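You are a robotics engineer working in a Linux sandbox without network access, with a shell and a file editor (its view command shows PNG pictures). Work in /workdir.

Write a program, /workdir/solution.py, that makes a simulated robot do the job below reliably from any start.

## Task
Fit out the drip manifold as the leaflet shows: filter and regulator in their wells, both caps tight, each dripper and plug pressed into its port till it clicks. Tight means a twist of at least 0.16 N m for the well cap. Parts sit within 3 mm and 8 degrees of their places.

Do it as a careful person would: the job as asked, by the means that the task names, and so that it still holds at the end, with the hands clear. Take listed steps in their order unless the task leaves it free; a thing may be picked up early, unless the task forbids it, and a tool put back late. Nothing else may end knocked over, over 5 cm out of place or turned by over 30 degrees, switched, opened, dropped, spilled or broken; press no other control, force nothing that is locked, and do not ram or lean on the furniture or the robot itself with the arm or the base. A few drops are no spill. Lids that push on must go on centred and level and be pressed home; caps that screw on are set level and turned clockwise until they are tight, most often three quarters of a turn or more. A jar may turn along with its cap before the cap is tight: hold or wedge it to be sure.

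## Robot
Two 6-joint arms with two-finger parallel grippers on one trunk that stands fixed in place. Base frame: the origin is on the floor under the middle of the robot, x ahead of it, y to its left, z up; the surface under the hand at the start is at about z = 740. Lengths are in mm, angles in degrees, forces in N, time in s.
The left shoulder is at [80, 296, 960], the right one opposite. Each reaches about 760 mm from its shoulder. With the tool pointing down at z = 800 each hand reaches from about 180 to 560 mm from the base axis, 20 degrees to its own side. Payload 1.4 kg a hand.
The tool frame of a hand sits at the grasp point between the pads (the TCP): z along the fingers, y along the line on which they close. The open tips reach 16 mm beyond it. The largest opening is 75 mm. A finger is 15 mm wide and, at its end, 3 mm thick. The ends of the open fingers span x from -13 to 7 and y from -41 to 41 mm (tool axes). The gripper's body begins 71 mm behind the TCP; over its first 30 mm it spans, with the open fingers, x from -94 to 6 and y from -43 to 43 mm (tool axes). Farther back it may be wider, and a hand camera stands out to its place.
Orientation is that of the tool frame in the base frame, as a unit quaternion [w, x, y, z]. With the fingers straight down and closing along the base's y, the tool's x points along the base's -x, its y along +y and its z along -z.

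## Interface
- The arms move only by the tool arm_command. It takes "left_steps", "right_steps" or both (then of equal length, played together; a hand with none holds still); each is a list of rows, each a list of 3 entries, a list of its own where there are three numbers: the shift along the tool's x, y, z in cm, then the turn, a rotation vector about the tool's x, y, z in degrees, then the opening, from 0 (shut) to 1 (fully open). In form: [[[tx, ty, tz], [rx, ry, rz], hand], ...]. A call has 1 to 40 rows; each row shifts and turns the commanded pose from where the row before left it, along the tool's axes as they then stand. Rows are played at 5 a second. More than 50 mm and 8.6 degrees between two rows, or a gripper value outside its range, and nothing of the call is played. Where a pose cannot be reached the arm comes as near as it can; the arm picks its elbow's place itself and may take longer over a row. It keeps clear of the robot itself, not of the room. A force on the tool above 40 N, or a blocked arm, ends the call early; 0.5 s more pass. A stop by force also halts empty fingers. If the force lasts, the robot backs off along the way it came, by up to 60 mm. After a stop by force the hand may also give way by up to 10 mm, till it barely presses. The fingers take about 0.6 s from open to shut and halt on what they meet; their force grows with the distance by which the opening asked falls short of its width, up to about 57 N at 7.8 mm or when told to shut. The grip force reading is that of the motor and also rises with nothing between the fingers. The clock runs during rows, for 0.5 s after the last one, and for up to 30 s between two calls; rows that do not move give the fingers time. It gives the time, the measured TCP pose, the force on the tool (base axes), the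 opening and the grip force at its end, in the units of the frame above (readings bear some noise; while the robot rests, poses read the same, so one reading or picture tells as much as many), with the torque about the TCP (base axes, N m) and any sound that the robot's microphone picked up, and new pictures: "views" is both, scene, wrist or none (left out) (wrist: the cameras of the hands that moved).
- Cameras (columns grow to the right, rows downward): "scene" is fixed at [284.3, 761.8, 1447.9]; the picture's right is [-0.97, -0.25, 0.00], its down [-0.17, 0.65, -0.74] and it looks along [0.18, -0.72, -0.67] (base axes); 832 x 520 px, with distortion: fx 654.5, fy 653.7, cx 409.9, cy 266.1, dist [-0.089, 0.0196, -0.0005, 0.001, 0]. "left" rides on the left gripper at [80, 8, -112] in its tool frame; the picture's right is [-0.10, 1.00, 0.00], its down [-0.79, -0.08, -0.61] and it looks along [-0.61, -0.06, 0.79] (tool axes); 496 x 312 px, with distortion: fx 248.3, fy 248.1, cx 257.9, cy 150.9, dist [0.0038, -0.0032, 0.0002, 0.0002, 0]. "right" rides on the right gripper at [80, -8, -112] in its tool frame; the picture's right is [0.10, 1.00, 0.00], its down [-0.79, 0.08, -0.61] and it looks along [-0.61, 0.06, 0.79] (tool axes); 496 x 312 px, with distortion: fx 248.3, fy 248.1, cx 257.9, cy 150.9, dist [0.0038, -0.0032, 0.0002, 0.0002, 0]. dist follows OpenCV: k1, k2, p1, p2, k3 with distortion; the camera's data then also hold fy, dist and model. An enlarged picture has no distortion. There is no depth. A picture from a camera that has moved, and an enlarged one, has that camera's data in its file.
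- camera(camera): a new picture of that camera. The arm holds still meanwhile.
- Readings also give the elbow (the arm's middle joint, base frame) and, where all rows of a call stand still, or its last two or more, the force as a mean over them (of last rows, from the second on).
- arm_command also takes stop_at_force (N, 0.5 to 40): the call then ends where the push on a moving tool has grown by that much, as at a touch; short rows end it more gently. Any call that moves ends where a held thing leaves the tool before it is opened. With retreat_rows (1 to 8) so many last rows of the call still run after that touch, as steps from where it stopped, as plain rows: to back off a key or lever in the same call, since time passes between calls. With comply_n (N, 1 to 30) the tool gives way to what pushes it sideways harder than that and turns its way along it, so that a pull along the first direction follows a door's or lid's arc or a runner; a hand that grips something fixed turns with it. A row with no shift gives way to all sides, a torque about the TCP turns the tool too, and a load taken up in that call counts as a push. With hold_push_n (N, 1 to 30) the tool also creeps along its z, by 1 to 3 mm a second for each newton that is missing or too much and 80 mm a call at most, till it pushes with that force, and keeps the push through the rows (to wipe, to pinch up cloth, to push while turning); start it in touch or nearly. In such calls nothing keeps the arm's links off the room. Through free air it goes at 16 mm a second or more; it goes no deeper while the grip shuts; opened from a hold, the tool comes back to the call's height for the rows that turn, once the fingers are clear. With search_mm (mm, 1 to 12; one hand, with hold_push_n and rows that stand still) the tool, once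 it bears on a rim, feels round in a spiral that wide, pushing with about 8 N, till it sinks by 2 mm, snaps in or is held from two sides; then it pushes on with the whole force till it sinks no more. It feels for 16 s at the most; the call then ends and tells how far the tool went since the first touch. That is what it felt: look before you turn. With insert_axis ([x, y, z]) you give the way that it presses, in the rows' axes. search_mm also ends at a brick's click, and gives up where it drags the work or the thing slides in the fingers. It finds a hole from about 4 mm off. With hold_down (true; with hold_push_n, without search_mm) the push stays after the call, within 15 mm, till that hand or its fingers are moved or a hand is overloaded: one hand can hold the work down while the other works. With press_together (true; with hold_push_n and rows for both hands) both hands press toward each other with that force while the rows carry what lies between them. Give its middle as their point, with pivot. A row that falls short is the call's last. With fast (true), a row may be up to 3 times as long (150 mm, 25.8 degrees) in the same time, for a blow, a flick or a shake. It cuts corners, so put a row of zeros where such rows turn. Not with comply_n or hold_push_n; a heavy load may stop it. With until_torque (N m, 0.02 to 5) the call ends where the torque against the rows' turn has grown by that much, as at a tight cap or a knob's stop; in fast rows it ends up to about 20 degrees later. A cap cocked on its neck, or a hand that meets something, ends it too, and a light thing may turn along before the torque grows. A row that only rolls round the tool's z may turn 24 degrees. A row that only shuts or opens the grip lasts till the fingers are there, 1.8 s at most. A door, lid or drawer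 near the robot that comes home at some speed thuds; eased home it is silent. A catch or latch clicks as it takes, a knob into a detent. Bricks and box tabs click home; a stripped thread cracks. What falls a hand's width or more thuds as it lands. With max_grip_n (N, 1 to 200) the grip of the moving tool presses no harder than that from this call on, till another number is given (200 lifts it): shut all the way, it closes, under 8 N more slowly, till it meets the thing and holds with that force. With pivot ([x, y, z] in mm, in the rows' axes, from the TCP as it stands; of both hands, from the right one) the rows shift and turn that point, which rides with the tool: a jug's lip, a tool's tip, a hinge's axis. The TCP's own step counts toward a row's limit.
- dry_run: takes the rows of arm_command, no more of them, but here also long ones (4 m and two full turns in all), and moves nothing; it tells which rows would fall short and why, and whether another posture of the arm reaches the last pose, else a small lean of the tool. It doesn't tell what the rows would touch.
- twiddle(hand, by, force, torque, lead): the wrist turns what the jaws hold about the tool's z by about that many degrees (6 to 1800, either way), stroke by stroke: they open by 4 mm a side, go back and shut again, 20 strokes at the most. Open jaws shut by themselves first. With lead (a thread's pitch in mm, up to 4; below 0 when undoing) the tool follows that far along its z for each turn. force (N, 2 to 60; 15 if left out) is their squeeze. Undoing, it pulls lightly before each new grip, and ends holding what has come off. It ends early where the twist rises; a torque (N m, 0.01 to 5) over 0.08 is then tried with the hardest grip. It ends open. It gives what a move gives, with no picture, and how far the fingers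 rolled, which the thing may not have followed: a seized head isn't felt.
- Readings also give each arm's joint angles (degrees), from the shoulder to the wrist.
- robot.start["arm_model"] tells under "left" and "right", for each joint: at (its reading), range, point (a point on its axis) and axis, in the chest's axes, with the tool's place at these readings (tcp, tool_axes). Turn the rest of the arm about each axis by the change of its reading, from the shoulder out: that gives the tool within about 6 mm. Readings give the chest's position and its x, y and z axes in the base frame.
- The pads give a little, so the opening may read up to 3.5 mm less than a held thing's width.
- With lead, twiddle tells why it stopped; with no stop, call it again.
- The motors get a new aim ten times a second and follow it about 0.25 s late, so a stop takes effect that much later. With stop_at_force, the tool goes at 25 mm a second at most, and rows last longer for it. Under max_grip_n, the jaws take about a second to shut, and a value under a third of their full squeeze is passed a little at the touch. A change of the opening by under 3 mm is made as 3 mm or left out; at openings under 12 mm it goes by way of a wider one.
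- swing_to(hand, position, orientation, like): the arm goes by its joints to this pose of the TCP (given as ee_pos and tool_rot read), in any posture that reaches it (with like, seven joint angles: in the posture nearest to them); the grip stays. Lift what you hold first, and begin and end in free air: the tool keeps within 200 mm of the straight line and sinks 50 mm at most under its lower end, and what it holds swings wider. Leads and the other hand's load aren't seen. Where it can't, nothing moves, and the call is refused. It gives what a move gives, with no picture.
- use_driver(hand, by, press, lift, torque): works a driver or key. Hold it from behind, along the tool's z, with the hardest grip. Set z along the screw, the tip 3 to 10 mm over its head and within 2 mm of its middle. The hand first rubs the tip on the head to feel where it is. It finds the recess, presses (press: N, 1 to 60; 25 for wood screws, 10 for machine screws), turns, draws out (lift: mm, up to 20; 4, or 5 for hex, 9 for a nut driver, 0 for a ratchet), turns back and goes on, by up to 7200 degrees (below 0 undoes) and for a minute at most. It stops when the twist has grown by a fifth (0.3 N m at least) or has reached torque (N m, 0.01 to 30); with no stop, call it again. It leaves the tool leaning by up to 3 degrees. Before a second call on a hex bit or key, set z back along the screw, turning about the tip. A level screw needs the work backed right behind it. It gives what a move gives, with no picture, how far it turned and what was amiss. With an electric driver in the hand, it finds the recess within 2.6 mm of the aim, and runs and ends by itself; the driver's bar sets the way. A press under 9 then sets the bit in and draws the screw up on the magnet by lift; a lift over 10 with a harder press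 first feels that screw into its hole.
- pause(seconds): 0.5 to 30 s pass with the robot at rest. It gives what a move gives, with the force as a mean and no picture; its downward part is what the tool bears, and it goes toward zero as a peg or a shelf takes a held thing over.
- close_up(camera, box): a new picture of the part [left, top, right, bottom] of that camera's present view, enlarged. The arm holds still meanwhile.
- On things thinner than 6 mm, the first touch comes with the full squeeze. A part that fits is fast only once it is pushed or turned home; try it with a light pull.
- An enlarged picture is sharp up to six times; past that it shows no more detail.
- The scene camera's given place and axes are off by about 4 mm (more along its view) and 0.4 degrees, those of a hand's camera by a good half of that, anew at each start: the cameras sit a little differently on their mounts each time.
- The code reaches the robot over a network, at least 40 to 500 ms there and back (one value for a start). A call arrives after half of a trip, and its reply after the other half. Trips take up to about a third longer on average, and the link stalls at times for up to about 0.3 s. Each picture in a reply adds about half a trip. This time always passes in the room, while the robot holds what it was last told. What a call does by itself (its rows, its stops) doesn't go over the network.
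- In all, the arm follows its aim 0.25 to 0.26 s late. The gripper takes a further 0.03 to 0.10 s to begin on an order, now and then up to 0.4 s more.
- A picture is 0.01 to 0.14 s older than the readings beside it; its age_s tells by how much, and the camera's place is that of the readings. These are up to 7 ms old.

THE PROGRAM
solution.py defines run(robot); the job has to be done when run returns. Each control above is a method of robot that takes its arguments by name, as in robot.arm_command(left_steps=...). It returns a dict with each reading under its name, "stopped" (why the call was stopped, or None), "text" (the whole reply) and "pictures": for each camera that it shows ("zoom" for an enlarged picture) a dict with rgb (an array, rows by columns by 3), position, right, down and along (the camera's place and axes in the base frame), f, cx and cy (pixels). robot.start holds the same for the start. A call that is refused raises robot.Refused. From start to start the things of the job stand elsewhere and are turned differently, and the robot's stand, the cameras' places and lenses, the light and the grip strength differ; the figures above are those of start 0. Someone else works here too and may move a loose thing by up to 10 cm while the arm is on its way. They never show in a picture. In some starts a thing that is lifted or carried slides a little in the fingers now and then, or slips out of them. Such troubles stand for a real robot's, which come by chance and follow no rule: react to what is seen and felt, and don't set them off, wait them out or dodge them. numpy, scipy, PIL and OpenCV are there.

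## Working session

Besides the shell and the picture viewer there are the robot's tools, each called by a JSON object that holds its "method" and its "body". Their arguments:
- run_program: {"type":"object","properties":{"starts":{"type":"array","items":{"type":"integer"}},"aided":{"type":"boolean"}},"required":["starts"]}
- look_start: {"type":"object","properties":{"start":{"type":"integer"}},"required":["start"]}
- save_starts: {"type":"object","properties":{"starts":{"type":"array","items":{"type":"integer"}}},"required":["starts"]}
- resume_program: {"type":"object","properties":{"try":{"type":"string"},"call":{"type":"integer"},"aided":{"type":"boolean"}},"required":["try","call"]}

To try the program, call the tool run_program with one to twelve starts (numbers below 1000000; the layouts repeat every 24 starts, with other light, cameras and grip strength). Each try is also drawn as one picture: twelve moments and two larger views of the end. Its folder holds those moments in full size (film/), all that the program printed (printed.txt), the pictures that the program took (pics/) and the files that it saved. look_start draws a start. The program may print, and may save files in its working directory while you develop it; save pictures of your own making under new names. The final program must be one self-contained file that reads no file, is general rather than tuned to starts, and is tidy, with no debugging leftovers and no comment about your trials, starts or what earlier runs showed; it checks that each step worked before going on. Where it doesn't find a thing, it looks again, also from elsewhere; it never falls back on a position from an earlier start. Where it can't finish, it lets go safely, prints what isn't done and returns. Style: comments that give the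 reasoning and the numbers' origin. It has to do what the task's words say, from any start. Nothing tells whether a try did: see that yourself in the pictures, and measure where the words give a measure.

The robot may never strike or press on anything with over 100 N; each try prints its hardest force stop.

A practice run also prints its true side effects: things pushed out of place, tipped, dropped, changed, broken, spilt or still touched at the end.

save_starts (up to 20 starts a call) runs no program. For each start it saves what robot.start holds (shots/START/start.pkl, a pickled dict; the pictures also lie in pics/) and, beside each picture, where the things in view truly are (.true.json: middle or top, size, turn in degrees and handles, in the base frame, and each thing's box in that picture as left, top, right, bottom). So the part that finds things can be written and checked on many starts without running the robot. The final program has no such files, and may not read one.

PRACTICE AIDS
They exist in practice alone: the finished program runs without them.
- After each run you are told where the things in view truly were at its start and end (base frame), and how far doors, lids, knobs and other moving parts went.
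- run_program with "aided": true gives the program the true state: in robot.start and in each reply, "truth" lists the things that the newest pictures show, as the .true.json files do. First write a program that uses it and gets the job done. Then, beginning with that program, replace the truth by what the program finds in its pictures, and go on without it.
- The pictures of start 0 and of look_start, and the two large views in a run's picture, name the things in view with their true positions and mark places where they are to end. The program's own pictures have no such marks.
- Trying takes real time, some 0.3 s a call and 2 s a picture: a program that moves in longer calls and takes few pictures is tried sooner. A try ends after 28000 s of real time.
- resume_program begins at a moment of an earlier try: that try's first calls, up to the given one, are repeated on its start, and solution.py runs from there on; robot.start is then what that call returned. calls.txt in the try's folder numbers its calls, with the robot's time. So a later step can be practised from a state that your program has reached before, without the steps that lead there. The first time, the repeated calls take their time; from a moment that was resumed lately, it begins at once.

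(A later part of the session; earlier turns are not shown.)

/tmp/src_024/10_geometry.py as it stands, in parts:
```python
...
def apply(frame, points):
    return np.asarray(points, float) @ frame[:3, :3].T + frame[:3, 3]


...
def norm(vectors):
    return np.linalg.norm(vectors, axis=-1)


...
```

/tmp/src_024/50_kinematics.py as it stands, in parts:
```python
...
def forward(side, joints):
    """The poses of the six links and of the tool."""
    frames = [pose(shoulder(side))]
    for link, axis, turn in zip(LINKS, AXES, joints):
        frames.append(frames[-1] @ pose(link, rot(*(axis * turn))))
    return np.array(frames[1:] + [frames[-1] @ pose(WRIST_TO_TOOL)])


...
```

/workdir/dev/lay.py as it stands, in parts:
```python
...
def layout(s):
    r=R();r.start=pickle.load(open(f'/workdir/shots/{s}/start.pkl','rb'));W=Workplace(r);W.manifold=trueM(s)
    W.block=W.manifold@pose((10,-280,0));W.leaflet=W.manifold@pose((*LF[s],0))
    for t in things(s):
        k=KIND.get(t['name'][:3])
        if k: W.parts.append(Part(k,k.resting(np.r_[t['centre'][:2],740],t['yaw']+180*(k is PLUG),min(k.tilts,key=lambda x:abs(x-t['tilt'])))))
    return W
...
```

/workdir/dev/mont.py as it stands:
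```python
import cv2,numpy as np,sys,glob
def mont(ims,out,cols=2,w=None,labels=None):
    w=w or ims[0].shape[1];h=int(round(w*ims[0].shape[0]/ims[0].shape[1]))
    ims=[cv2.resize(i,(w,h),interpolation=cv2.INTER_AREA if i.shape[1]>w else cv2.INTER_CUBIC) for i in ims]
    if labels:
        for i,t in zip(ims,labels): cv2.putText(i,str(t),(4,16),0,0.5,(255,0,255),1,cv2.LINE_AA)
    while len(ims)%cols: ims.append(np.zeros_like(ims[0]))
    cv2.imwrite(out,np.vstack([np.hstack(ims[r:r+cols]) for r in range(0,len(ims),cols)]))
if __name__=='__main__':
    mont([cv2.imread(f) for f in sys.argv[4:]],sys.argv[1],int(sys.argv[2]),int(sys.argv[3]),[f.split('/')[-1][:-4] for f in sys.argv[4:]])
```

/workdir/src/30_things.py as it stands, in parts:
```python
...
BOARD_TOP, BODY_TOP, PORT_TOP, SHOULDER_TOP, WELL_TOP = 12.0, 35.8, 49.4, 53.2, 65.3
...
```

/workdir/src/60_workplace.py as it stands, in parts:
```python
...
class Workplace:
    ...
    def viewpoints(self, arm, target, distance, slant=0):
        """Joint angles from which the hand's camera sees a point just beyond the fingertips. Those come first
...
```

```bash
cd /workdir; echo == 2; grep -n -m3 -B4 SETBACK runs/025_start2/log.txt | cut -c1-200; echo == 18; grep -n -m4 -B12 SETBACK runs/025_start18/log.txt | cut -c1-190; echo == 22; grep -E "<|SETBACK|sight" runs/025_start22/log.txt | head -12 | cut -c1-330; echo; grep -h -B1 "out of reach, appr" runs/025_start{9,11,14}/log.txt | cut -c1-330
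```

```text
== 2
111- 684.2 #378   inhand True q 0.60 moved [-0.1 -0.1  0.3] 0.7 deg w 40.5 ERR [ 0.2 -0.3 -1.1] 1 o064
112- 684.2 #379 sight True q 0.75 [ 0.08 -0.09  0.84] [ 0.02  0.02 -0.02] o065
113- 691.2 #383   inserted tries 1 fast False TRUE [480.0, -5.0, 819.0] y-166 t0
114- 691.2 #383 SCREW stroke 207
115: 691.2 #383 SETBACK in screw : the left arm can't reach there
116- 694.5 #385 sight True q 0.82 [-0.03 -0.63  1.09] [ 0.16 -0.05 -0.14] o066
117- 694.5 #385   sits True cap q 0.91 e 107 [-0.1 -0.1  8.8] tilt 0.6 TRUE [480.0, -5.0, 819.0] y-166 t0 o067
118- 694.5 #385 SCREW stroke 207
119: 694.5 #385 SETBACK in screw : the left arm can't reach there
120- 696.7 #387 sight True q 0.79 [-0.29 -0.45  1.18] [ 0.16  0.06 -0.13] o068
121- 696.7 #387   sits True cap q 0.86 e 113 [-0.2 -0.2  8.9] tilt 0.8 TRUE [480.0, -5.0, 819.0] y-166 t0 o069
122- 696.7 #387 SCREW stroke 207
123: 696.7 #387 SETBACK in screw : the left arm can't reach there
== 18
84- 675.5 #310 INSERT cap [485. 171.] 0.90 left L29 sl-0 gNone skNone open51 q[-16.  27. 108.  20. -14.  26.]
85- 683.1 #313   inhand True q 0.84 moved [ 0.  -0.   0.1] 0.1 deg w 40.4 ERR [ 0.8 -1.1 -1.4] -1 o056
86- 683.1 #314 sight True q 0.68 [ 0.49 -0.2  -0.36] [0.16 0.11 0.12] o057
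87- 690.1 #317   push 1.5 [0.7 0.1 4.7] -> [-0.9  0.1  1.5] tilt 1.2 TRUE [478.0, 170.0, 822.0] y-156 t1 [-1.7, 0.8, 5.8]
88- 691.5 #318   push 3 [-0.9  0.1  1.5] -> [-0.8  0.2  0.7] tilt 0.5 TRUE [478.0, 170.0, 822.0] y-157 t0 [-1.0, 1.3, 10.6]
89- 692.6 #319   push 1.5 [-0.8  0.2  0.7] -> [-0.7  0.2  0.7] tilt 0.5 TRUE [478.0, 170.0, 822.0] y-157 t0 [-2.2, 2.7, 8.6]
90- 692.6 #320   inhand True q 0.86 moved [ 0.1  0.  -0.1] 0.1 deg w 40.4 ERR [ 1.3 -1.6 -2.8] 0 o058
91- 692.6 #321 sight True q 0.76 [0.38 0.01 1.34] [ 0.01 -0.09 -0.1 ] o059
92- 700.8 #325   inserted tries 1 fast False TRUE [476.0, 169.0, 820.0] y-158 t6
93- 700.8 #325 SCREW stroke 222
94- 705.8 #327 sight True q 0.62 [-0.49  0.08  0.34] [ 0.08 -0.22  0.01] o060
95- 705.8 #327   sits False cap q 0.11 e -22 [-0.2  0.4 11.9] tilt 0.7 TRUE [476.0, 169.0, 820.0] y-158 t6 o061
96: 705.8 #327 SETBACK in screw : the cap doesn't seem to sit right
97- 708.3 #329 sight True q 0.66 [0.1  0.77 0.68] [ 0.13 -0.31  0.23] o062
98- 708.3 #329   sits False cap q 0.17 e 1 [-0.5 -0.1 10.3] tilt 1.5 TRUE [476.0, 169.0, 820.0] y-158 t6 o063
99- 712.5 #331 sight True q 0.77 [-1.02  0.4  -0.27] [0.37 0.02 0.33] o064
100- 712.5 #331   sits False cap q 0.09 e -15 [-0.5 -0.3  9.4] tilt 1.3 TRUE [476.0, 169.0, 820.0] y-158 t6 o065
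101- 716.6 #333 sight True q 0.79 [-0.6   0.06  0.05] [0.23 0.15 0.18] o066
102- 716.6 #333   sits False cap q 0.49 e 54 [ 0.2 -0.4  6.1] tilt 2.2 TRUE [476.0, 169.0, 820.0] y-158 t6 o067
103: 716.6 #333 SETBACK in inspect : a cap isn't in its seat
104- 716.6 #333 SEEK ['cap']
105- 732.5 #342 rest cap q 0.53 at [512.3 117.3 755.6] yaw 78 tilt 0.2 | TRUE err [ 32.3  22.3 -54.4] yaw -127.0 tilt 0 o068
106- 732.5 #342 PICK cap [512. 117. 756.] 0.12 left L-0 sl-0 g0 sk0 open50 q[-21.  71.  41.  69.  -0. -28.]
107- 753.4 #344 sight True q 0.52 [ 0.41 -1.06 -2.62] [ 0.    0.25 -0.  ] o069
108- 753.4 #345 rest cap q 0.00 at [495.8  94.8 755.5] yaw 0 tilt 0.0 | TRUE err [ 15.8  -0.2 -54.5] yaw -127.0 tilt 0 o070
109: 753.4 #345 SETBACK in pick_up : a cap isn't where it was
110: 753.4 #345 SETBACK in recover : the left arm can't reach there
== 22
  82.0 #32    < arm_command  ["right hand out of reach, approached as far as the arm can: row 16 (row 16: the arm would meet the robot's body; short by 8.0 mm and 3.0 degrees)"]
  82.0 #32 SETBACK in follow : the right arm stopped: out of reach
  90.5 #42 SETBACK in get_bearings : the manifold is nowhere to be seen
 126.4 #60    < arm_command  ["right hand out of reach, approached as far as the arm can: row 16 (row 16: the arm would meet the robot's body; short by 7.0 mm and 2.0 degrees)"]
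 126.4 #60 SETBACK in follow : the right arm stopped: out of reach
 134.9 #70 SETBACK in get_bearings : the manifold is nowhere to be seen
 170.6 #88    < arm_command  ["right hand out of reach, approached as far as the arm can: row 16 (row 16: the arm would meet the robot's body; short by 7.0 mm and 2.0 degrees)"]
 170.6 #88 SETBACK in follow : the right arm stopped: out of reach
 179.1 #98 SETBACK in get_bearings : the manifold is nowhere to be seen
 214.7 #116    < arm_command  ["right hand out of reach, approached as far as the arm can: row 16 (row 16: the arm would meet the robot's body; short by 6.0 mm and 2.0 degrees)"]
 214.7 #116 SETBACK in follow : the right arm stopped: out of reach
 223.2 #126 SETBACK in get_bearings : the manifold is nowhere to be seen

 376.0 #155   sits True cap q 0.89 e 116 [-0.3 -0.3  8.1] tilt 0.1 TRUE [480.0, 18.0, 819.0] y-101 t0 o051
 434.5 #185    < arm_command  ["left hand out of reach, approached as far as the arm can: row 1 (row 1: the arm can't take that pose from this posture; short by 0.0 mm and 3.0 degrees)"]
--
 292.3 #122   push 26 [ -4.2  -0.6 -11.9] [-0.1, 0.4, 32.3]
 295.1 #124    < arm_command  ["left hand out of reach, approached as far as the arm can: row 1 (row 1: the arm can't take that pose from this posture; short by 0.0 mm and 3.0 degrees)"]
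--
1396.7 #807   push 14 [ 6.5 -1.8 -5.4] [-2.7, 0.1, 17.8]
1399.7 #809    < arm_command  ["left hand out of reach, approached as far as the arm can: row 1 (row 1: the arm can't take that pose from this posture; short by 0.0 mm and 4.0 degrees)"]
--
1195.0 #701   push 18 [ 4.6  2.9 -5. ] [-2.9, -2.0, 20.3]
1198.0 #703    < arm_command  ["right hand out of reach, approached as far as the arm can: row 1 (row 1: the arm can't take that pose from this posture; short by 0.0 mm and 4.0 degrees)"]
```

```bash
cd /workdir; wc -l /tmp/mock1.txt /tmp/mock2.txt; grep -h -A8 -E "SETBACK|Error" /tmp/mock1.txt /tmp/mock2.txt | grep -E "SETBACK|Error|File" | cut -c1-280
```

```text
  24 /tmp/mock1.txt
  24 /tmp/mock2.txt
  48 total
2/102 56s f8 r8 c8 [219] c8  SETBACK the right arm can't reach there in ['finish', 'screw', 'come_over', 'travel']
5/105 46s f8 r8 c8 [219] c8  SETBACK the right arm can't reach there in ['finish', 'screw', 'come_over', 'travel']
0/200 145s f8 r8 c8 [222] c8 [222] r6 r6 g5g8 g4g8 b4 b4b8 p4 RRRRRRRRRR SETBACK the work on the plug doesn't get on in []
5/205 37s f6 r9r6 c8 [222] c8  SETBACK the right arm can't reach there in ['finish', 'screw', 'come_over', 'travel']
6/206 111s f8 r8 c8 [222] c8 [219] r6 r5r8 g4g8 g4g8 b8 b5 p6 RRRRR SETBACK plug at [ 430. -445.  752.] tilt 180 seems to lie where no hand gets at it in ['fetch', 'lose']
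10/210 87s f8 r8 c8 [222] c8 [222] r7 r7r8 g4 g9g8 b6 b6 p7p6  SETBACK plug at [ 799. -259.  752.] tilt 180 seems to lie where no hand gets at it in ['fetch', 'lose']
```

```bash
cd /workdir && export OMP_NUM_THREADS=1 OPENBLAS_NUM_THREADS=1; sed -n '22,36p' runs/025_start22/calls.txt | tr '\n' ';'; cat > dev/n5.py <<'E'
from lay import *
W=layout(22);arm=W.arms[1];arm.read=arm.parked
targets = apply(W.manifold, [(0, -60, BODY_TOP), (0, 40, BODY_TOP)])
choice = np.array([joints for target in targets for joints in W.viewpoints(arm, target, 290)])
taken=[choice[abs(choice - arm.joints).max(1).argmin()]]
for _ in range(5): taken.append(choice[norm(choice[:, None] - taken).min(1).argmax()])
for q in sorted(taken,key=lambda q:q[5]):
    F=forward('right',q);print(q.round(),'tcp',F[6,:3,3].round(),'wrist',F[5,:3,3].round(),'knuckle',F[3,:3,3].round(),'cam',(F[6]@arm.mount)[:3,3].round())
E
cd dev; python n5.py; cd ..; rm -f v/a.jpg; python dev/mont.py v/a.jpg 3 496 runs/025_start18/o05{6,7,8,9}_*.jpg runs/025_start18/o06{1,8}_*.jpg; grep -h -A9 "INSERT cap" runs/02[45]_*/log.txt | grep -E "inhand" | cut -c13-120
```

```text
22 56.7 s close_up;23 57.7 s close_up;24 58.0 s close_up;25 66.9 s arm_command;26 68.1 s arm_command;27 68.1 s close_up;28 74.0 s arm_command;29 74.0 s close_up;30 78.1 s arm_command;31 78.1 s close_up;32 82.0 s arm_command;33 82.8 s arm_command;34 83.5 s arm_command;35 84.3 s swing_to;36 85.1 s swing_to;[  29.    2.  133.   32.  -38. -110.] tcp [ 386. -272.  919.] wrist [ 287. -172. 1018.] knuckle [ 273. -180. 1090.] cam [ 385. -258. 1056.]
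[ -41.   27.  112.   54.   49. -107.] tcp [ 359. -430.  840.] wrist [ 309. -516.  981.] knuckle [ 322. -527. 1053.] cam [ 298. -553.  851.]
[  5.  35.  72.  81.  -6. -40.] tcp [ 420. -316.  932.] wrist [ 471. -265. 1088.] knuckle [ 481. -264. 1162.] cam [ 385. -364. 1056.]
[-11. -32. 151.  30.  -2.   3.] tcp [ 261. -343.  885.] wrist [ 217. -332. 1051.] knuckle [ 181. -325. 1115.] cam [ 138. -320.  942.]
[-47.  37.  87.  80.  33.  51.] tcp [ 360. -446.  919.] wrist [ 323. -581. 1018.] knuckle [ 344. -603. 1086.] cam [ 348. -454. 1056.]
[ 45.  20. 135.  24. -60.  90.] tcp [ 337. -197.  814.] wrist [ 251. -110.  935.] knuckle [ 250. -110. 1009.] cam [ 234. -106.  801.]
  inhand True q 0.81 moved [ 0.1  0.  -0.1] 0.1 deg w 40.6 ERR [-0.2  0.8  0.6] -3 o059
  inhand True q 0.65 moved [-0.3  0.1  2.1] 0.4 deg w 40.6 ERR [ 0.6 -0.1 -1.2] 1 o061
  inhand True q 0.74 moved [-0.1 -0.   0.2] 0.1 deg w 40.3 ERR [-0.2  0.1  0.3] -1 o069
  inhand True q 0.69 moved [-0.1  0.   0.2] 0.7 deg w 40.3 ERR [ 0.2  0.5 -0.7] 1 o071
  inhand True q 0.78 moved [ 0.2  0.  -0.1] 0.3 deg w 40.2 ERR [ 0.7 -0.2 -1.1] -0 o050
  inhand True q 0.81 moved [ 0.4 -0.2  0.2] 1.3 deg w 40.3 ERR [ 0.3 -1.  -1.4] 0 o052
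  inhand True q 0.81 moved [ 0.2 -0.1 -0.2] 0.2 deg w 40.1 ERR [ 0.3 -0.3 -0.8] -0 o060
  inhand True q 0.74 moved [ 0.3  0.1 -0.1] 0.1 deg w 40.1 ERR [ 0.7 -1.  -2. ] 0 o062
  inhand True q 0.78 moved [-0.1 -0.1  0.4] 0.3 deg w 40.5 ERR [-0.2 -0.1 -2.9] 0 o049
  inhand True q 0.83 moved [-0.1 -0.1  0.2] 0.3 deg w 40.5 ERR [ 0.1 -0.1 -3.1] 0 o051
  inhand True q 0.79 moved [-0.1 -0.2  0.1] 0.2 deg w 40.5 ERR [-1.3  1.1 -2.9] -1 o059
  inhand True q 0.65 moved [-0.4 -0.1  0.4] 1.7 deg w 40.2 ERR [ 0.6 -0.3 -2.7] 2 o061
  inhand True q 0.65 moved [-0.1 -0.   0. ] 0.2 deg w 40.3 ERR [0.3 0.4 0.3] -0 o047
  inhand True q 0.76 moved [-0.1  0.   0.1] 0.8 deg w 40.3 ERR [ 0.8  0.1 -0.7] 1 o049
  inhand True q 0.76 moved [-0.1  0.1 -0.1] 0.2 deg w 40.3 ERR [ 0.9  0.6 -0.3] -0 o057
  inhand True q 0.80 moved [ 0.  -0.1 -0.1] 0.9 deg w 40.1 ERR [ 0.6  0.5 -1. ] 1 o059
  inhand True q 0.81 moved [-0.  -0.   0.2] 0.0 deg w 40.7 ERR [ 1.5 -0.4 -0.6] -0 o051
  inhand True q 0.79 moved [0. 0. 0.] 0.2 deg w 40.7 ERR [ 0.8  0.2 -3.1] 0 o053
  inhand True q 0.80 moved [ 0.1 -0.1 -0.1] 0.1 deg w 40.7 ERR [ 1.4  0.1 -1. ] 0 o061
  inhand True q 0.83 moved [0.1 0.  0.4] 0.4 deg w 40.5 ERR [ 0.6 -0.5 -1.1] 0 o063
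  inhand True q 0.60 moved [-0.1  0.1  0.2] 0.2 deg w 40.2 ERR [-0.6 -0.6 -0.1] -1 o049
  inhand True q 0.62 moved [ 0.1 -0.   0.3] 0.6 deg w 40.4 ERR [ 0.1 -0.2 -0.7] 1 o051
  inhand True q 0.75 moved [-0.1 -0.   0.2] 0.1 deg w 40.3 ERR [-0.5 -0.1 -0.3] 0 o059
  inhand True q 0.68 moved [ 0.4 -0.1  0.2] 1.0 deg w 40.3 ERR [ 1.  -0.5 -0.7] 1 o061
  inhand True q 0.81 moved [-0. -0.  0.] 0.1 deg w 40.3 ERR [-0.5 -0.5 -0.2] -1 o069
  inhand True q 0.72 moved [-0.  -0.   0.2] 1.0 deg w 40.3 ERR [ 1.   0.3 -0.2] 1 o071
  inhand True q 0.60 moved [ 0.1  0.  -0.1] 0.1 deg w 40.7 ERR [ 1.6  0.2 -0.6] 0 o049
  inhand True q 0.76 moved [ 0.1 -0.  -0.2] 0.1 deg w 40.7 ERR [ 0.3  1.5 -2.7] -0 o051
  inhand True q 0.84 moved [ 0.1  0.  -0. ] 0.1 deg w 40.7 ERR [ 1.5 -0.1 -1. ] 0 o059
  inhand True q 0.86 moved [0.3 0.  0.5] 0.7 deg w 40.3 ERR [ 0.1  0.6 -1.8] 0 o061
  inhand True q 0.70 moved [-0.1 -0.3  0.1] 0.2 deg w 40.8 ERR [ 0.4  0.1 -0.4] -1 o046
  inhand True q 0.76 moved [0.2 0.1 0.1] 1.1 deg w 40.4 ERR [ 0.1  0.1 -0.8] 1 o048
  inhand True q 0.84 moved [ 0.  -0.   0.1] 0.1 deg w 40.4 ERR [ 0.8 -1.1 -1.4] -1 o056
  inhand True q 0.86 moved [ 0.1  0.  -0.1] 0.1 deg w 40.4 ERR [ 1.3 -1.6 -2.8] 0 o058
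  inhand True q 0.86 moved [ 0.1 -0.   0.1] 0.2 deg w 40.2 ERR [ 0.3  0.5 -1. ] 0 o052
  inhand True q 0.84 moved [ 0.1 -0.   0.1] 0.1 deg w 40.2 ERR [ 1.   0.2 -1.3] 0 o054
  inhand True q 0.74 moved [-0.1 -0.2  0.1] 0.2 deg w 40.5 ERR [-1.   0.1 -1.5] 1 o062
  inhand True q 0.60 moved [-0.1 -0.1  0.3] 0.7 deg w 40.5 ERR [ 0.2 -0.3 -1.1] 1 o064
  inhand True q 0.59 moved [ 0.1  0.1 -0.1] 0.2 deg w 40.4 ERR [0.1 0.1 0. ] -1 o046
  inhand True q 0.62 moved [-0.  -0.   0.3] 0.9 deg w 40.6 ERR [ 0.5  0.1 -0.7] 1 o048
  inhand True q 0.69 moved [ 0.7 -0.2 -3.7] 5.0 deg w 40.4 ERR [-1.7  2.5  0.4] 4 o060
  inhand True q 0.70 moved [ 0.   0.  -0.4] 0.6 deg w 40.4 ERR [-2.   1.2  2.2] -4 o061
  inhand True q 0.77 moved [ 0.   0.  -0.1] 0.1 deg w 40.4 ERR [-2.1  3.  -1.1] -3 o063
  inhand True q 0.76 moved [ 0.4 -0.3  0.4] 7.7 deg w 40.2 ERR [-1.2 -0.9 -0.7] 0 o065
```

View /workdir/v/a.jpg

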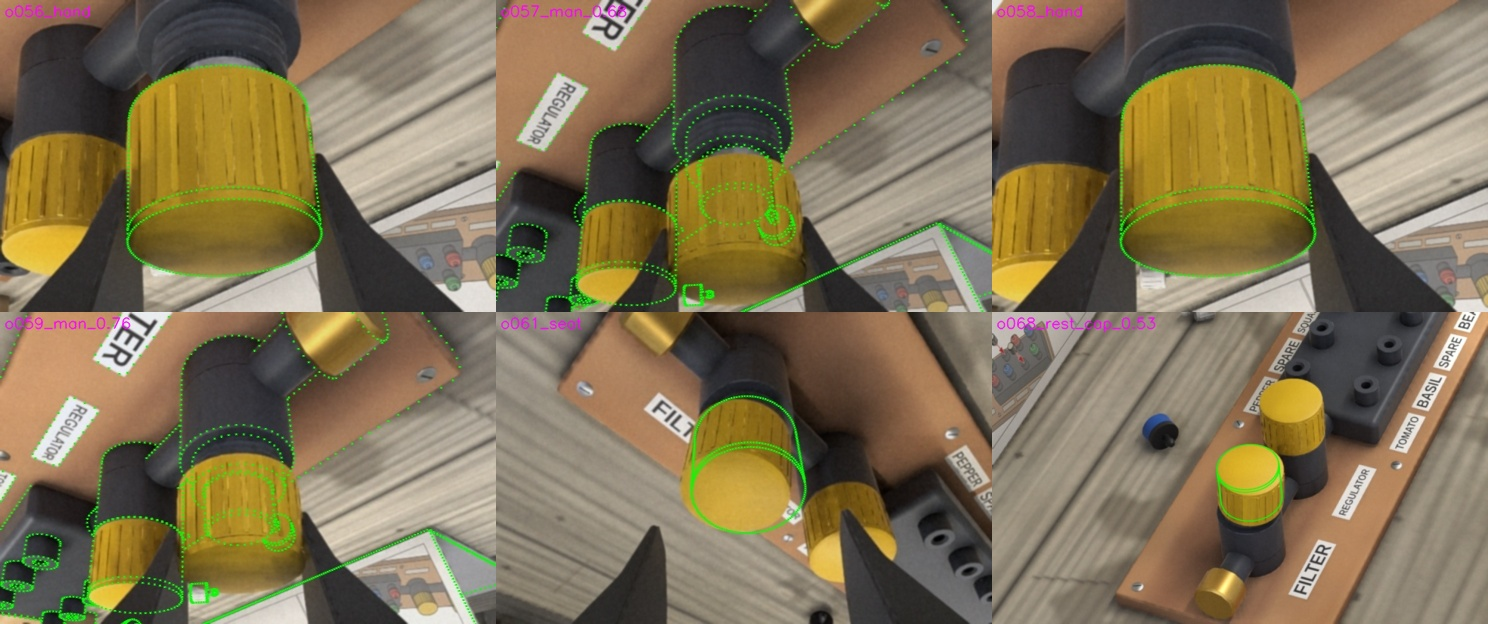

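```bash
cd /workdir && export OMP_NUM_THREADS=1 OPENBLAS_NUM_THREADS=1; for s in 9 11 14; do echo == $s; grep -B3 -A2 "isn't where" runs/025_start$s/log.txt | cut -c1-150; done; grep -h -E "CHANGED|thud|pop" runs/025_*/log.txt | grep -v -E "filter|regul" | cut -c1-120
```

```text
== 9
1234.2 #597   picked w 21.2/22.0 F 50 vs plan [-4.49  0.24 -1.12] 2.3 deg
1234.2 #597 SET DOWN [ 280. -256.  751.]
1251.9 #605 rest red dripper q 0.00 at [ 280. -240.  751.] yaw 0 tilt 90.0 | TRUE err [-53.   1.   0.] yaw -177.0 tilt 90 o086
1251.9 #605 SETBACK in set_down : a red dripper isn't where it was
1251.9 #605 SEEK ['red dripper']
1256.1 #608 rest red dripper q 0.86 at [ 324.3 -240.7  750.8] yaw 92 tilt 90.0 | TRUE err [-8.7  0.3 -0.2] yaw -177.0 tilt 90 o087
== 11
 120.7 #48 RAKE plug [728. -64. 749.] 0.17 right [ 13.  89.  32.   4.  41. -84.] lean 65 [-35. -61.]
 148.9 #53 rest plug q 0.38 at [727.9 -66.1 748.9] yaw 121 tilt 90.0 | TRUE err [ 0.9  3.9 -0.1] yaw -59.0 tilt 90 o026
 160.2 #58 rest plug q 0.16 at [706.2 -51.7 748.9] yaw 88 tilt 90.0 | TRUE err [-1.8 36.3 -0.1] yaw -102.0 tilt 90 o027
 160.2 #58 SETBACK in rake : a plug isn't where it was
 160.2 #58 SEEK ['plug']
 166.2 #61 rest plug q 0.00 at [595.6 422.3 749. ] yaw 0 tilt 90.0 | TRUE err [258.6 307.3   0. ] yaw 116.0 tilt 90 o028
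--
 166.2 #62 RAKE plug [709. -81. 749.] 0.23 right [ 17.  81.  39.  14.  21. -79.] lean 50 [-49. -49.]
 180.0 #64 rest plug q 0.76 at [709.  -83.  748.9] yaw 170 tilt 89.6 | TRUE err [ 1.   5.  -0.1] yaw -102.0 tilt 90 o030
 194.2 #71 rest plug q 0.00 at [ 669.4 -122.6  749. ] yaw 0 tilt 90.0 | TRUE err [-14.6 -25.6   0. ] yaw 13.0 tilt 90 o031
 194.2 #71 SETBACK in rake : a plug isn't where it was
 194.2 #71 SEEK ['plug']
 198.6 #74 rest plug q 0.31 at [833.8 778.4 748.9] yaw 64 tilt 90.0 | TRUE err [496.8 663.4  -0.1] yaw 116.0 tilt 90 o032
--
1739.2 #1019 RAKE plug [687. -90. 749.] 0.24 right [  17.   76.   47.   21.   18. -112.] lean 40 [-49. -49.]
1762.2 #1023 rest plug q 0.59 at [685.4 -91.7 749. ] yaw 102 tilt 90.0 | TRUE err [1.4 5.3 0. ] yaw 13.0 tilt 90 o169
1779.0 #1033 rest plug q 0.00 at [ 645.8 -131.3  749. ] yaw 0 tilt 90.0 | TRUE err [-24.2 -18.3   0. ] yaw 25.0 tilt 90 o170
1779.0 #1033 SETBACK in rake : a plug isn't where it was
1779.0 #1033 SEEK ['plug']
1783.9 #1036 rest plug q 0.58 at [ 671.2 -105.3  749.3] yaw 115 tilt 89.8 | TRUE err [1.2 7.7 0.3] yaw 25.0 tilt 90 o171
== 14
1448.3 #857   picked w 24.3/25.6 F 26 vs plan [-4.14  0.17 -2.19] 0.0 deg
1448.3 #857 SET DOWN [400. 344. 751.]
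1464.1 #865 rest blue dripper q 0.01 at [425.4 359.2 751.9] yaw 135 tilt 49.0 | TRUE err [-12.6  10.2   0.9] yaw 180.0 tilt 90 o128
1464.1 #865 SETBACK in set_down : a blue dripper isn't where it was
1464.1 #865 SEEK ['blue dripper']
1469.7 #868 rest blue dripper q 0.83 at [442.5 359.5 751. ] yaw 89 tilt 89.9 | TRUE err [ 4.5 10.5  0. ] yaw 180.0 tilt 90 o129
1469.7 #868 PICK blue dripper [442. 359. 751.] 0.77 left L-30 sl-0 g60 sk0 open44 q[ 24.  55.  90.  50. -26. -61.]
1474.5 #870 rest blue dripper q 0.00 at [442.5 359.5 751. ] yaw 0 tilt 90.0 | TRUE err [-72.5  -5.5  -1. ] yaw 158.0 tilt 48 o130
1474.5 #870 SETBACK in pick_up : a blue dripper isn't where it was
1474.5 #870 SEEK ['blue dripper']
1477.1 #873 rest blue dripper q 0.93 at [519.2 375.7 751.6] yaw -97 tilt 48.8 | TRUE err [ 4.2 10.7 -0.4] yaw 158.0 tilt 48 o131
1530.5 #731    CHANGED dripper block (489.0, -380.0, 749.0, -90.0, 0)
```

```bash
cd /workdir; wc -l src/*.py; cat src/55_arm.py
```

```text
    93 src/10_geometry.py
   194 src/20_solids.py
   122 src/30_things.py
   197 src/40_vision.py
   164 src/45_finding.py
   115 src/50_kinematics.py
   224 src/55_arm.py
    92 src/60_workplace.py
   287 src/65_eyes.py
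   155 src/70_plan.py
   242 src/75_hands.py
   155 src/80_job.py
  2040 total
# --------------------------------------------------------------------------------------
# An arm. Its joints are springs with dry friction, and their readings are a little off.
# --------------------------------------------------------------------------------------

class Setback(Exception):
    """A step didn't work out; it may when it is tried afresh."""


STIFFNESS = np.radians([80, 80, 80, 10, 10, 10])        # N m a degree, from pressing on the bench
FRICTION = np.array([0.4, 1.3, 1.2, 0.95, 0.95, 0.9])   # degrees by which a joint trails its command
PLAY = np.array([0.2, 0.1, 0.1, 0.1, 0.1, 0.1])         # degrees by which a link trails its reading
MASSES = np.array([0.0, 0.65, 1.15, 0.7, 0.6, 0.4, 0.3])    # kg, lumped at the joints and the tool
SAG = np.array([0.0, 0.06, 0.04, 0.45, 0.7, 0.0])       # degrees that a link bends for each N m of weight
LEAST_STEP = np.array([0.15, 0.2, 0.3, 0.6, 0.4, 0.3])  # degrees that a joint jumps when it comes unstuck
JOINT_SETS = np.indices((2,) * 6).reshape(6, -1).T[1:]
MISS_WEIGHTS = np.array([1, 1, 0.3, 0.25, 0.25, 0.1])   # of mm along and degrees about x, y, z


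class Arm:
    """Joint angles and poses are the true ones unless they are called read or aimed."""

    def __init__(self, robot, side):
        self.robot, self.side = robot, side
        self.base, self.shift, self.offsets, self.sag, self.slack = np.eye(4), np.zeros(3), np.zeros(6), SAG, np.zeros(6)
        self.local = np.eye(4)                          # a correction that holds near the present posture
        self.lags = np.array([-FRICTION, FRICTION])     # aim minus reading, going down and going up
        self.rising, self.push, self.stopped = np.ones(6, int), 0.0, False
        self.clicks, self.popped = 0, False
        self._take(robot.start)
        self.aim, self.opening, self.first_read = forward(side, self.read)[6], self.width, self.read
        # An idle arm waits out at its side. On the scene camera's side it lies low, or its elbow would hide the bench.
        in_view = robot.start["pictures"]["scene"]["position"][1] * OUTWARD[side] > 0
        self.parked = np.array([95.0 * OUTWARD[side], *((48, 55, 45) if in_view else (-5, 105, 70)), 0, 0])
        self.mount = inv(self.aim) @ camera_pose(robot.start["pictures"][side])
        self.bench_colour = np.ones(3)
        self.held = self.grip = None                    # a part, and its pose in the tool frame

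    def _take(self, reply):
        self.reply, self.width = reply, reply[self.side + "_width"]
        # A barb snaps as it goes home, and pops if it is knocked out again.
        self.clicks += bool(re.search("heard:.*(snap|click)", reply.get("text", "")))
        self.popped |= bool(re.search("heard:.*pop", reply.get("text", "")))
        yaw, lean, _, elbow, pitch, swing, roll = reply[self.side + "_joint angles"]
        sign = OUTWARD[self.side]
        read = np.array([-sign * yaw, lean, elbow, pitch, sign * (swing - 90), -sign * roll])
        # The angles come in tenths of a degree; the position reading is finer and sharpens them.
        slopes = jacobian(self.side, read)[:3]
        miss = reply[self.side + "_ee_pos"] - forward(self.side, read)[6, :3, 3]
        self.read = read + slopes.T @ np.linalg.solve(slopes @ slopes.T + 8 * np.eye(3), miss)

    def misreading(self, joints):
        """True angles minus read ones: a fixed offset, and the links' bending under their weight."""
        frames = forward(self.side, joints)
        levers = frames[None, :, :3, 3] - frames[:6, None, :3, 3]
        moments = np.cross(np.einsum("jk,jkx->jx", np.triu(np.tile(MASSES, (6, 1))), levers), -9.81e-3 * UP)
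        return self.offsets + self.sag * np.einsum("ni,nij,nj->n", moments, frames[:6, :3, :3], AXES)

    @property
    def joints(self):
        return self.read + self.misreading(self.read) - self.slack

    @property
    def tool(self):
        return self.tool_at(self.joints)

    @property
    def sinking(self):
        """The turn that lowers the tool by 1 mm at the shoulder alone, so that no other joint can jerk it aside."""
        return np.eye(6)[1] / -jacobian(self.side, self.joints)[2, 1]

    @property
    def is_parked(self):
        return abs(self.joints - self.parked).max() < 12

    def shift_share(self, joints):
        """The readings are also off by a shift. It fades as the arm straightens: sightings bear out
        only that share of it which 8 degrees at the elbow can make."""
        return 8 / np.maximum(abs(elbow_turn(joints, self.shift)), 8)

    def tool_at(self, joints):
        return self.local @ self.base @ pose(self.shift * self.shift_share(joints)) @ forward(self.side, joints)[6]

    def solve(self, tools):
        """The joint angles for tool poses, and the degrees they have to spare (below 0: none)."""
        tools = inv(self.local @ self.base) @ tools
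        places, share = tools[..., :3, 3].copy(), np.ones(tools.shape[:-2])
        for step in 0.5 ** np.arange(1, 9):
            tools[..., :3, 3] = places - share[..., None] * self.shift
            joints = inverse(self.side, tools)
            share = np.minimum(share + np.where(self.shift_share(joints) >= share, step, -step), 1)
        spare = np.minimum(joints - LOWEST - np.maximum(self.offsets, 0), HIGHEST - joints + np.minimum(self.offsets, 0))
        return joints, np.nan_to_num(spare.min(-1), nan=-90.0)

    def _rows_to(self, aim):
        """Rows from the present aim to a new one, each within 50 mm and 8.6 degrees."""
        start, whole = self.aim, inv(self.aim) @ aim
        count = int(max(norm(whole[:3, 3]) / 48, norm(rotvec(whole)) / 8.4)) + 1
        rows = []
        for i in range(count):
            goal = blend(start, aim, (i + 1) / count)
            step, self.aim = inv(self.aim) @ goal, goal
            rows.append([(step[:3, 3] / 10).tolist(), rotvec(step).tolist(), float(np.clip(self.opening / 75, 0, 1))])
        return rows

    def reset_aim(self):
        """Rows only shift the aim, and after a stop or hard work it is no longer known. In free air, set it outright."""
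        aim = forward(self.side, self.read)[6]
        with suppress(self.robot.Refused):
            self._take(self.robot.swing_to(
                hand=self.side, position=aim[:3, 3].tolist(), like=list(self.reply[self.side + "_joint angles"]),
                orientation=np.roll(Rotation.from_matrix(aim[:3, :3]).as_quat(), 1).tolist()))
            self.aim, self.lags = aim, np.array([-FRICTION, FRICTION])

    def back_off(self):
        """After a stop, go straight up till the hand is in free air."""
        start = self.tool[2, 3]
        for _ in range(4):
            if self.tool[2, 3] < start + 25:
                with suppress(Setback):
                    self._play(self._rows_to(raised(self.aim, 25)))
        self.stopped = False
        self.reset_aim()

    def _play(self, rows, **options):
        for first in range(0, len(rows), 40):
            self._take(self.robot.arm_command(**{self.side + "_steps": rows[first:first + 40]}, **options))
            if self.reply["stopped"] or "out of reach" in self.reply["text"]:
                reason = self.reply["stopped"] or "out of reach"
                self.aim, self.push, self.stopped = forward(self.side, self.read)[6], 0.0, True
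                raise Setback(f"the {self.side} arm stopped: {reason}")

    def follow(self, path, push=0.0, touching=False, **options):
        """Go through joint angles, one a row, each joint aimed ahead by what it trails.
        With a push (N, downward) the springs are wound up to give that force by the end."""
        before, last, rows = self.read, self.joints, []
        pushes = np.linspace(self.push, push, len(path) + 1)
        for i, joints in enumerate(path):
            moves = abs(joints - last) > 0.04
            rising = np.where(moves, joints > last, self.rising)
            turns_back, self.rising = (rising != self.rising).any(), rising
            if turns_back and i == 0:
                rows += self._rows_to(self._aim_for(last, pushes[0]))
            last = np.where(moves, joints, last)
            rows += self._rows_to(self._aim_for(last, pushes[i + 1]))
        self.push = push
        try:
            self._play(rows + self._rows_to(self.aim), **options)
        finally:
            self.slack = np.clip(self.slack + self.read - before, -PLAY, PLAY)
        if not (push or touching):
            self._learn_lags(before)

    def _aim_for(self, joints, push):
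        torques = -push * np.degrees(jacobian(self.side, joints)[2]) / 1000
        ahead = self.lags[self.rising, range(6)] + PLAY * (2 * self.rising - 1) + torques * (1 / STIFFNESS + self.sag)
        return forward(self.side, joints - self.misreading(joints) + ahead)[6]

    def _learn_lags(self, before):
        """In free air, what a joint now trails is its lag in the direction that it went."""
        this, other, sign = (self.rising, range(6)), (1 - self.rising, range(6)), 2 * self.rising - 1
        lags = inverse(self.side, self.aim) - self.read
        self.lags[this] = np.where(np.isnan(lags), self.lags[this], lags)
        if abs(self.read - before).max() > 20:
            # After a long way the change is one of weight, and holds for the other direction too.
            self.lags[other] = self.lags[this] - 2 * FRICTION * sign
        else:
            # A lag far from what friction explains comes from an unforeseen touch.
            self.lags[this] = self.lags[other] + sign * np.clip(self.lags[1] - self.lags[0], 0.6 * FRICTION, 3.6 * FRICTION)

    def straight(self, goal, step=20.0):
        """The joint angles along the straight way to a pose, at most `step` mm or half as many degrees apart."""
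        start = self.tool
        whole = inv(start) @ goal
        count = int(max(norm(whole[:3, 3]), 2.5 * norm(rotvec(whole))) / step) + 1
        path = self.solve(np.array([blend(start, goal, (i + 1) / count) for i in range(count)]))[0]
        if np.isnan(path).any():
            raise Setback(f"the {self.side} arm can't reach there")
        return path

    def move(self, goal, step=20.0, **options):
        self.follow(self.straight(goal, step), **options)

    def settle(self, goal, within, point=(0, 0, 0)):
        """Correct till a point of the tool is that near to its place, above all sideways. Each joint that
        moves adds its own jerk, so each time only those joints move that promise the least miss."""
        for _ in range(10):
            lever = self.tool[:3, :3] @ point
            miss = np.r_[apply(goal, point) - apply(self.tool, point), rotvec(goal @ inv(self.tool))] * MISS_WEIGHTS
            if norm(miss) < within:
                return
            shifts, turns = np.split(jacobian(self.side, self.joints).T, 2, axis=1)
            slopes = JOINT_SETS[:, :, None] * np.c_[shifts + np.cross(np.radians(turns), lever), turns] * MISS_WEIGHTS
            steps = np.linalg.solve(slopes @ slopes.transpose(0, 2, 1) + 0.003 * np.eye(6), slopes @ miss[:, None])[..., 0]
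            steps = np.sign(steps) * np.maximum(abs(steps), LEAST_STEP)
            left = norm(miss - np.einsum("nj,njk->nk", steps, slopes)) ** 2 + norm(0.4 * LEAST_STEP * norm(slopes)) ** 2
            self.follow([self.joints + steps[left.argmin()]])

    def set_fingers(self, width, force=200):
        self.opening = width
        self._play(self._rows_to(self.aim) * 2, max_grip_n=force)

    def look(self, points=None):
        """A sharp picture of the hand camera's whole view, or of the part round some points."""
        picture = close_up(self.robot, self.side, self.tool @ self.mount, points)
        return View(picture, self.tool @ self.mount, self.bench_colour, self.cover(self.width))

    def cover(self, width):
        """What of the hand is in its camera's view, in the camera's frame."""
        return (fingers(width) + GRIPPER_RAIL).moved(inv(self.mount))


def close_up(robot, camera, place, points):
    lens = robot.start["pictures"][camera]
    size = np.array(lens["rgb"].shape[1::-1])
    low, span = np.zeros(2), size
    if points is not None:
        local = apply(inv(place), points)
        pixels = (lens["cx"], lens["cy"]) + lens["f"] * local[:, :2] / np.maximum(local[:, 2:], 1.0)
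        pixels = np.clip(pixels, 0, size)
        span = size * np.clip((np.ptp(pixels, axis=0) / size).max(), 1 / 5, 1)
        low = np.clip((pixels.min(0) + pixels.max(0) - span) / 2, 0, size - span)
    return robot.close_up(camera=camera, box=[int(edge) for edge in np.r_[low, low + span]])["pictures"]["zoom"]
```

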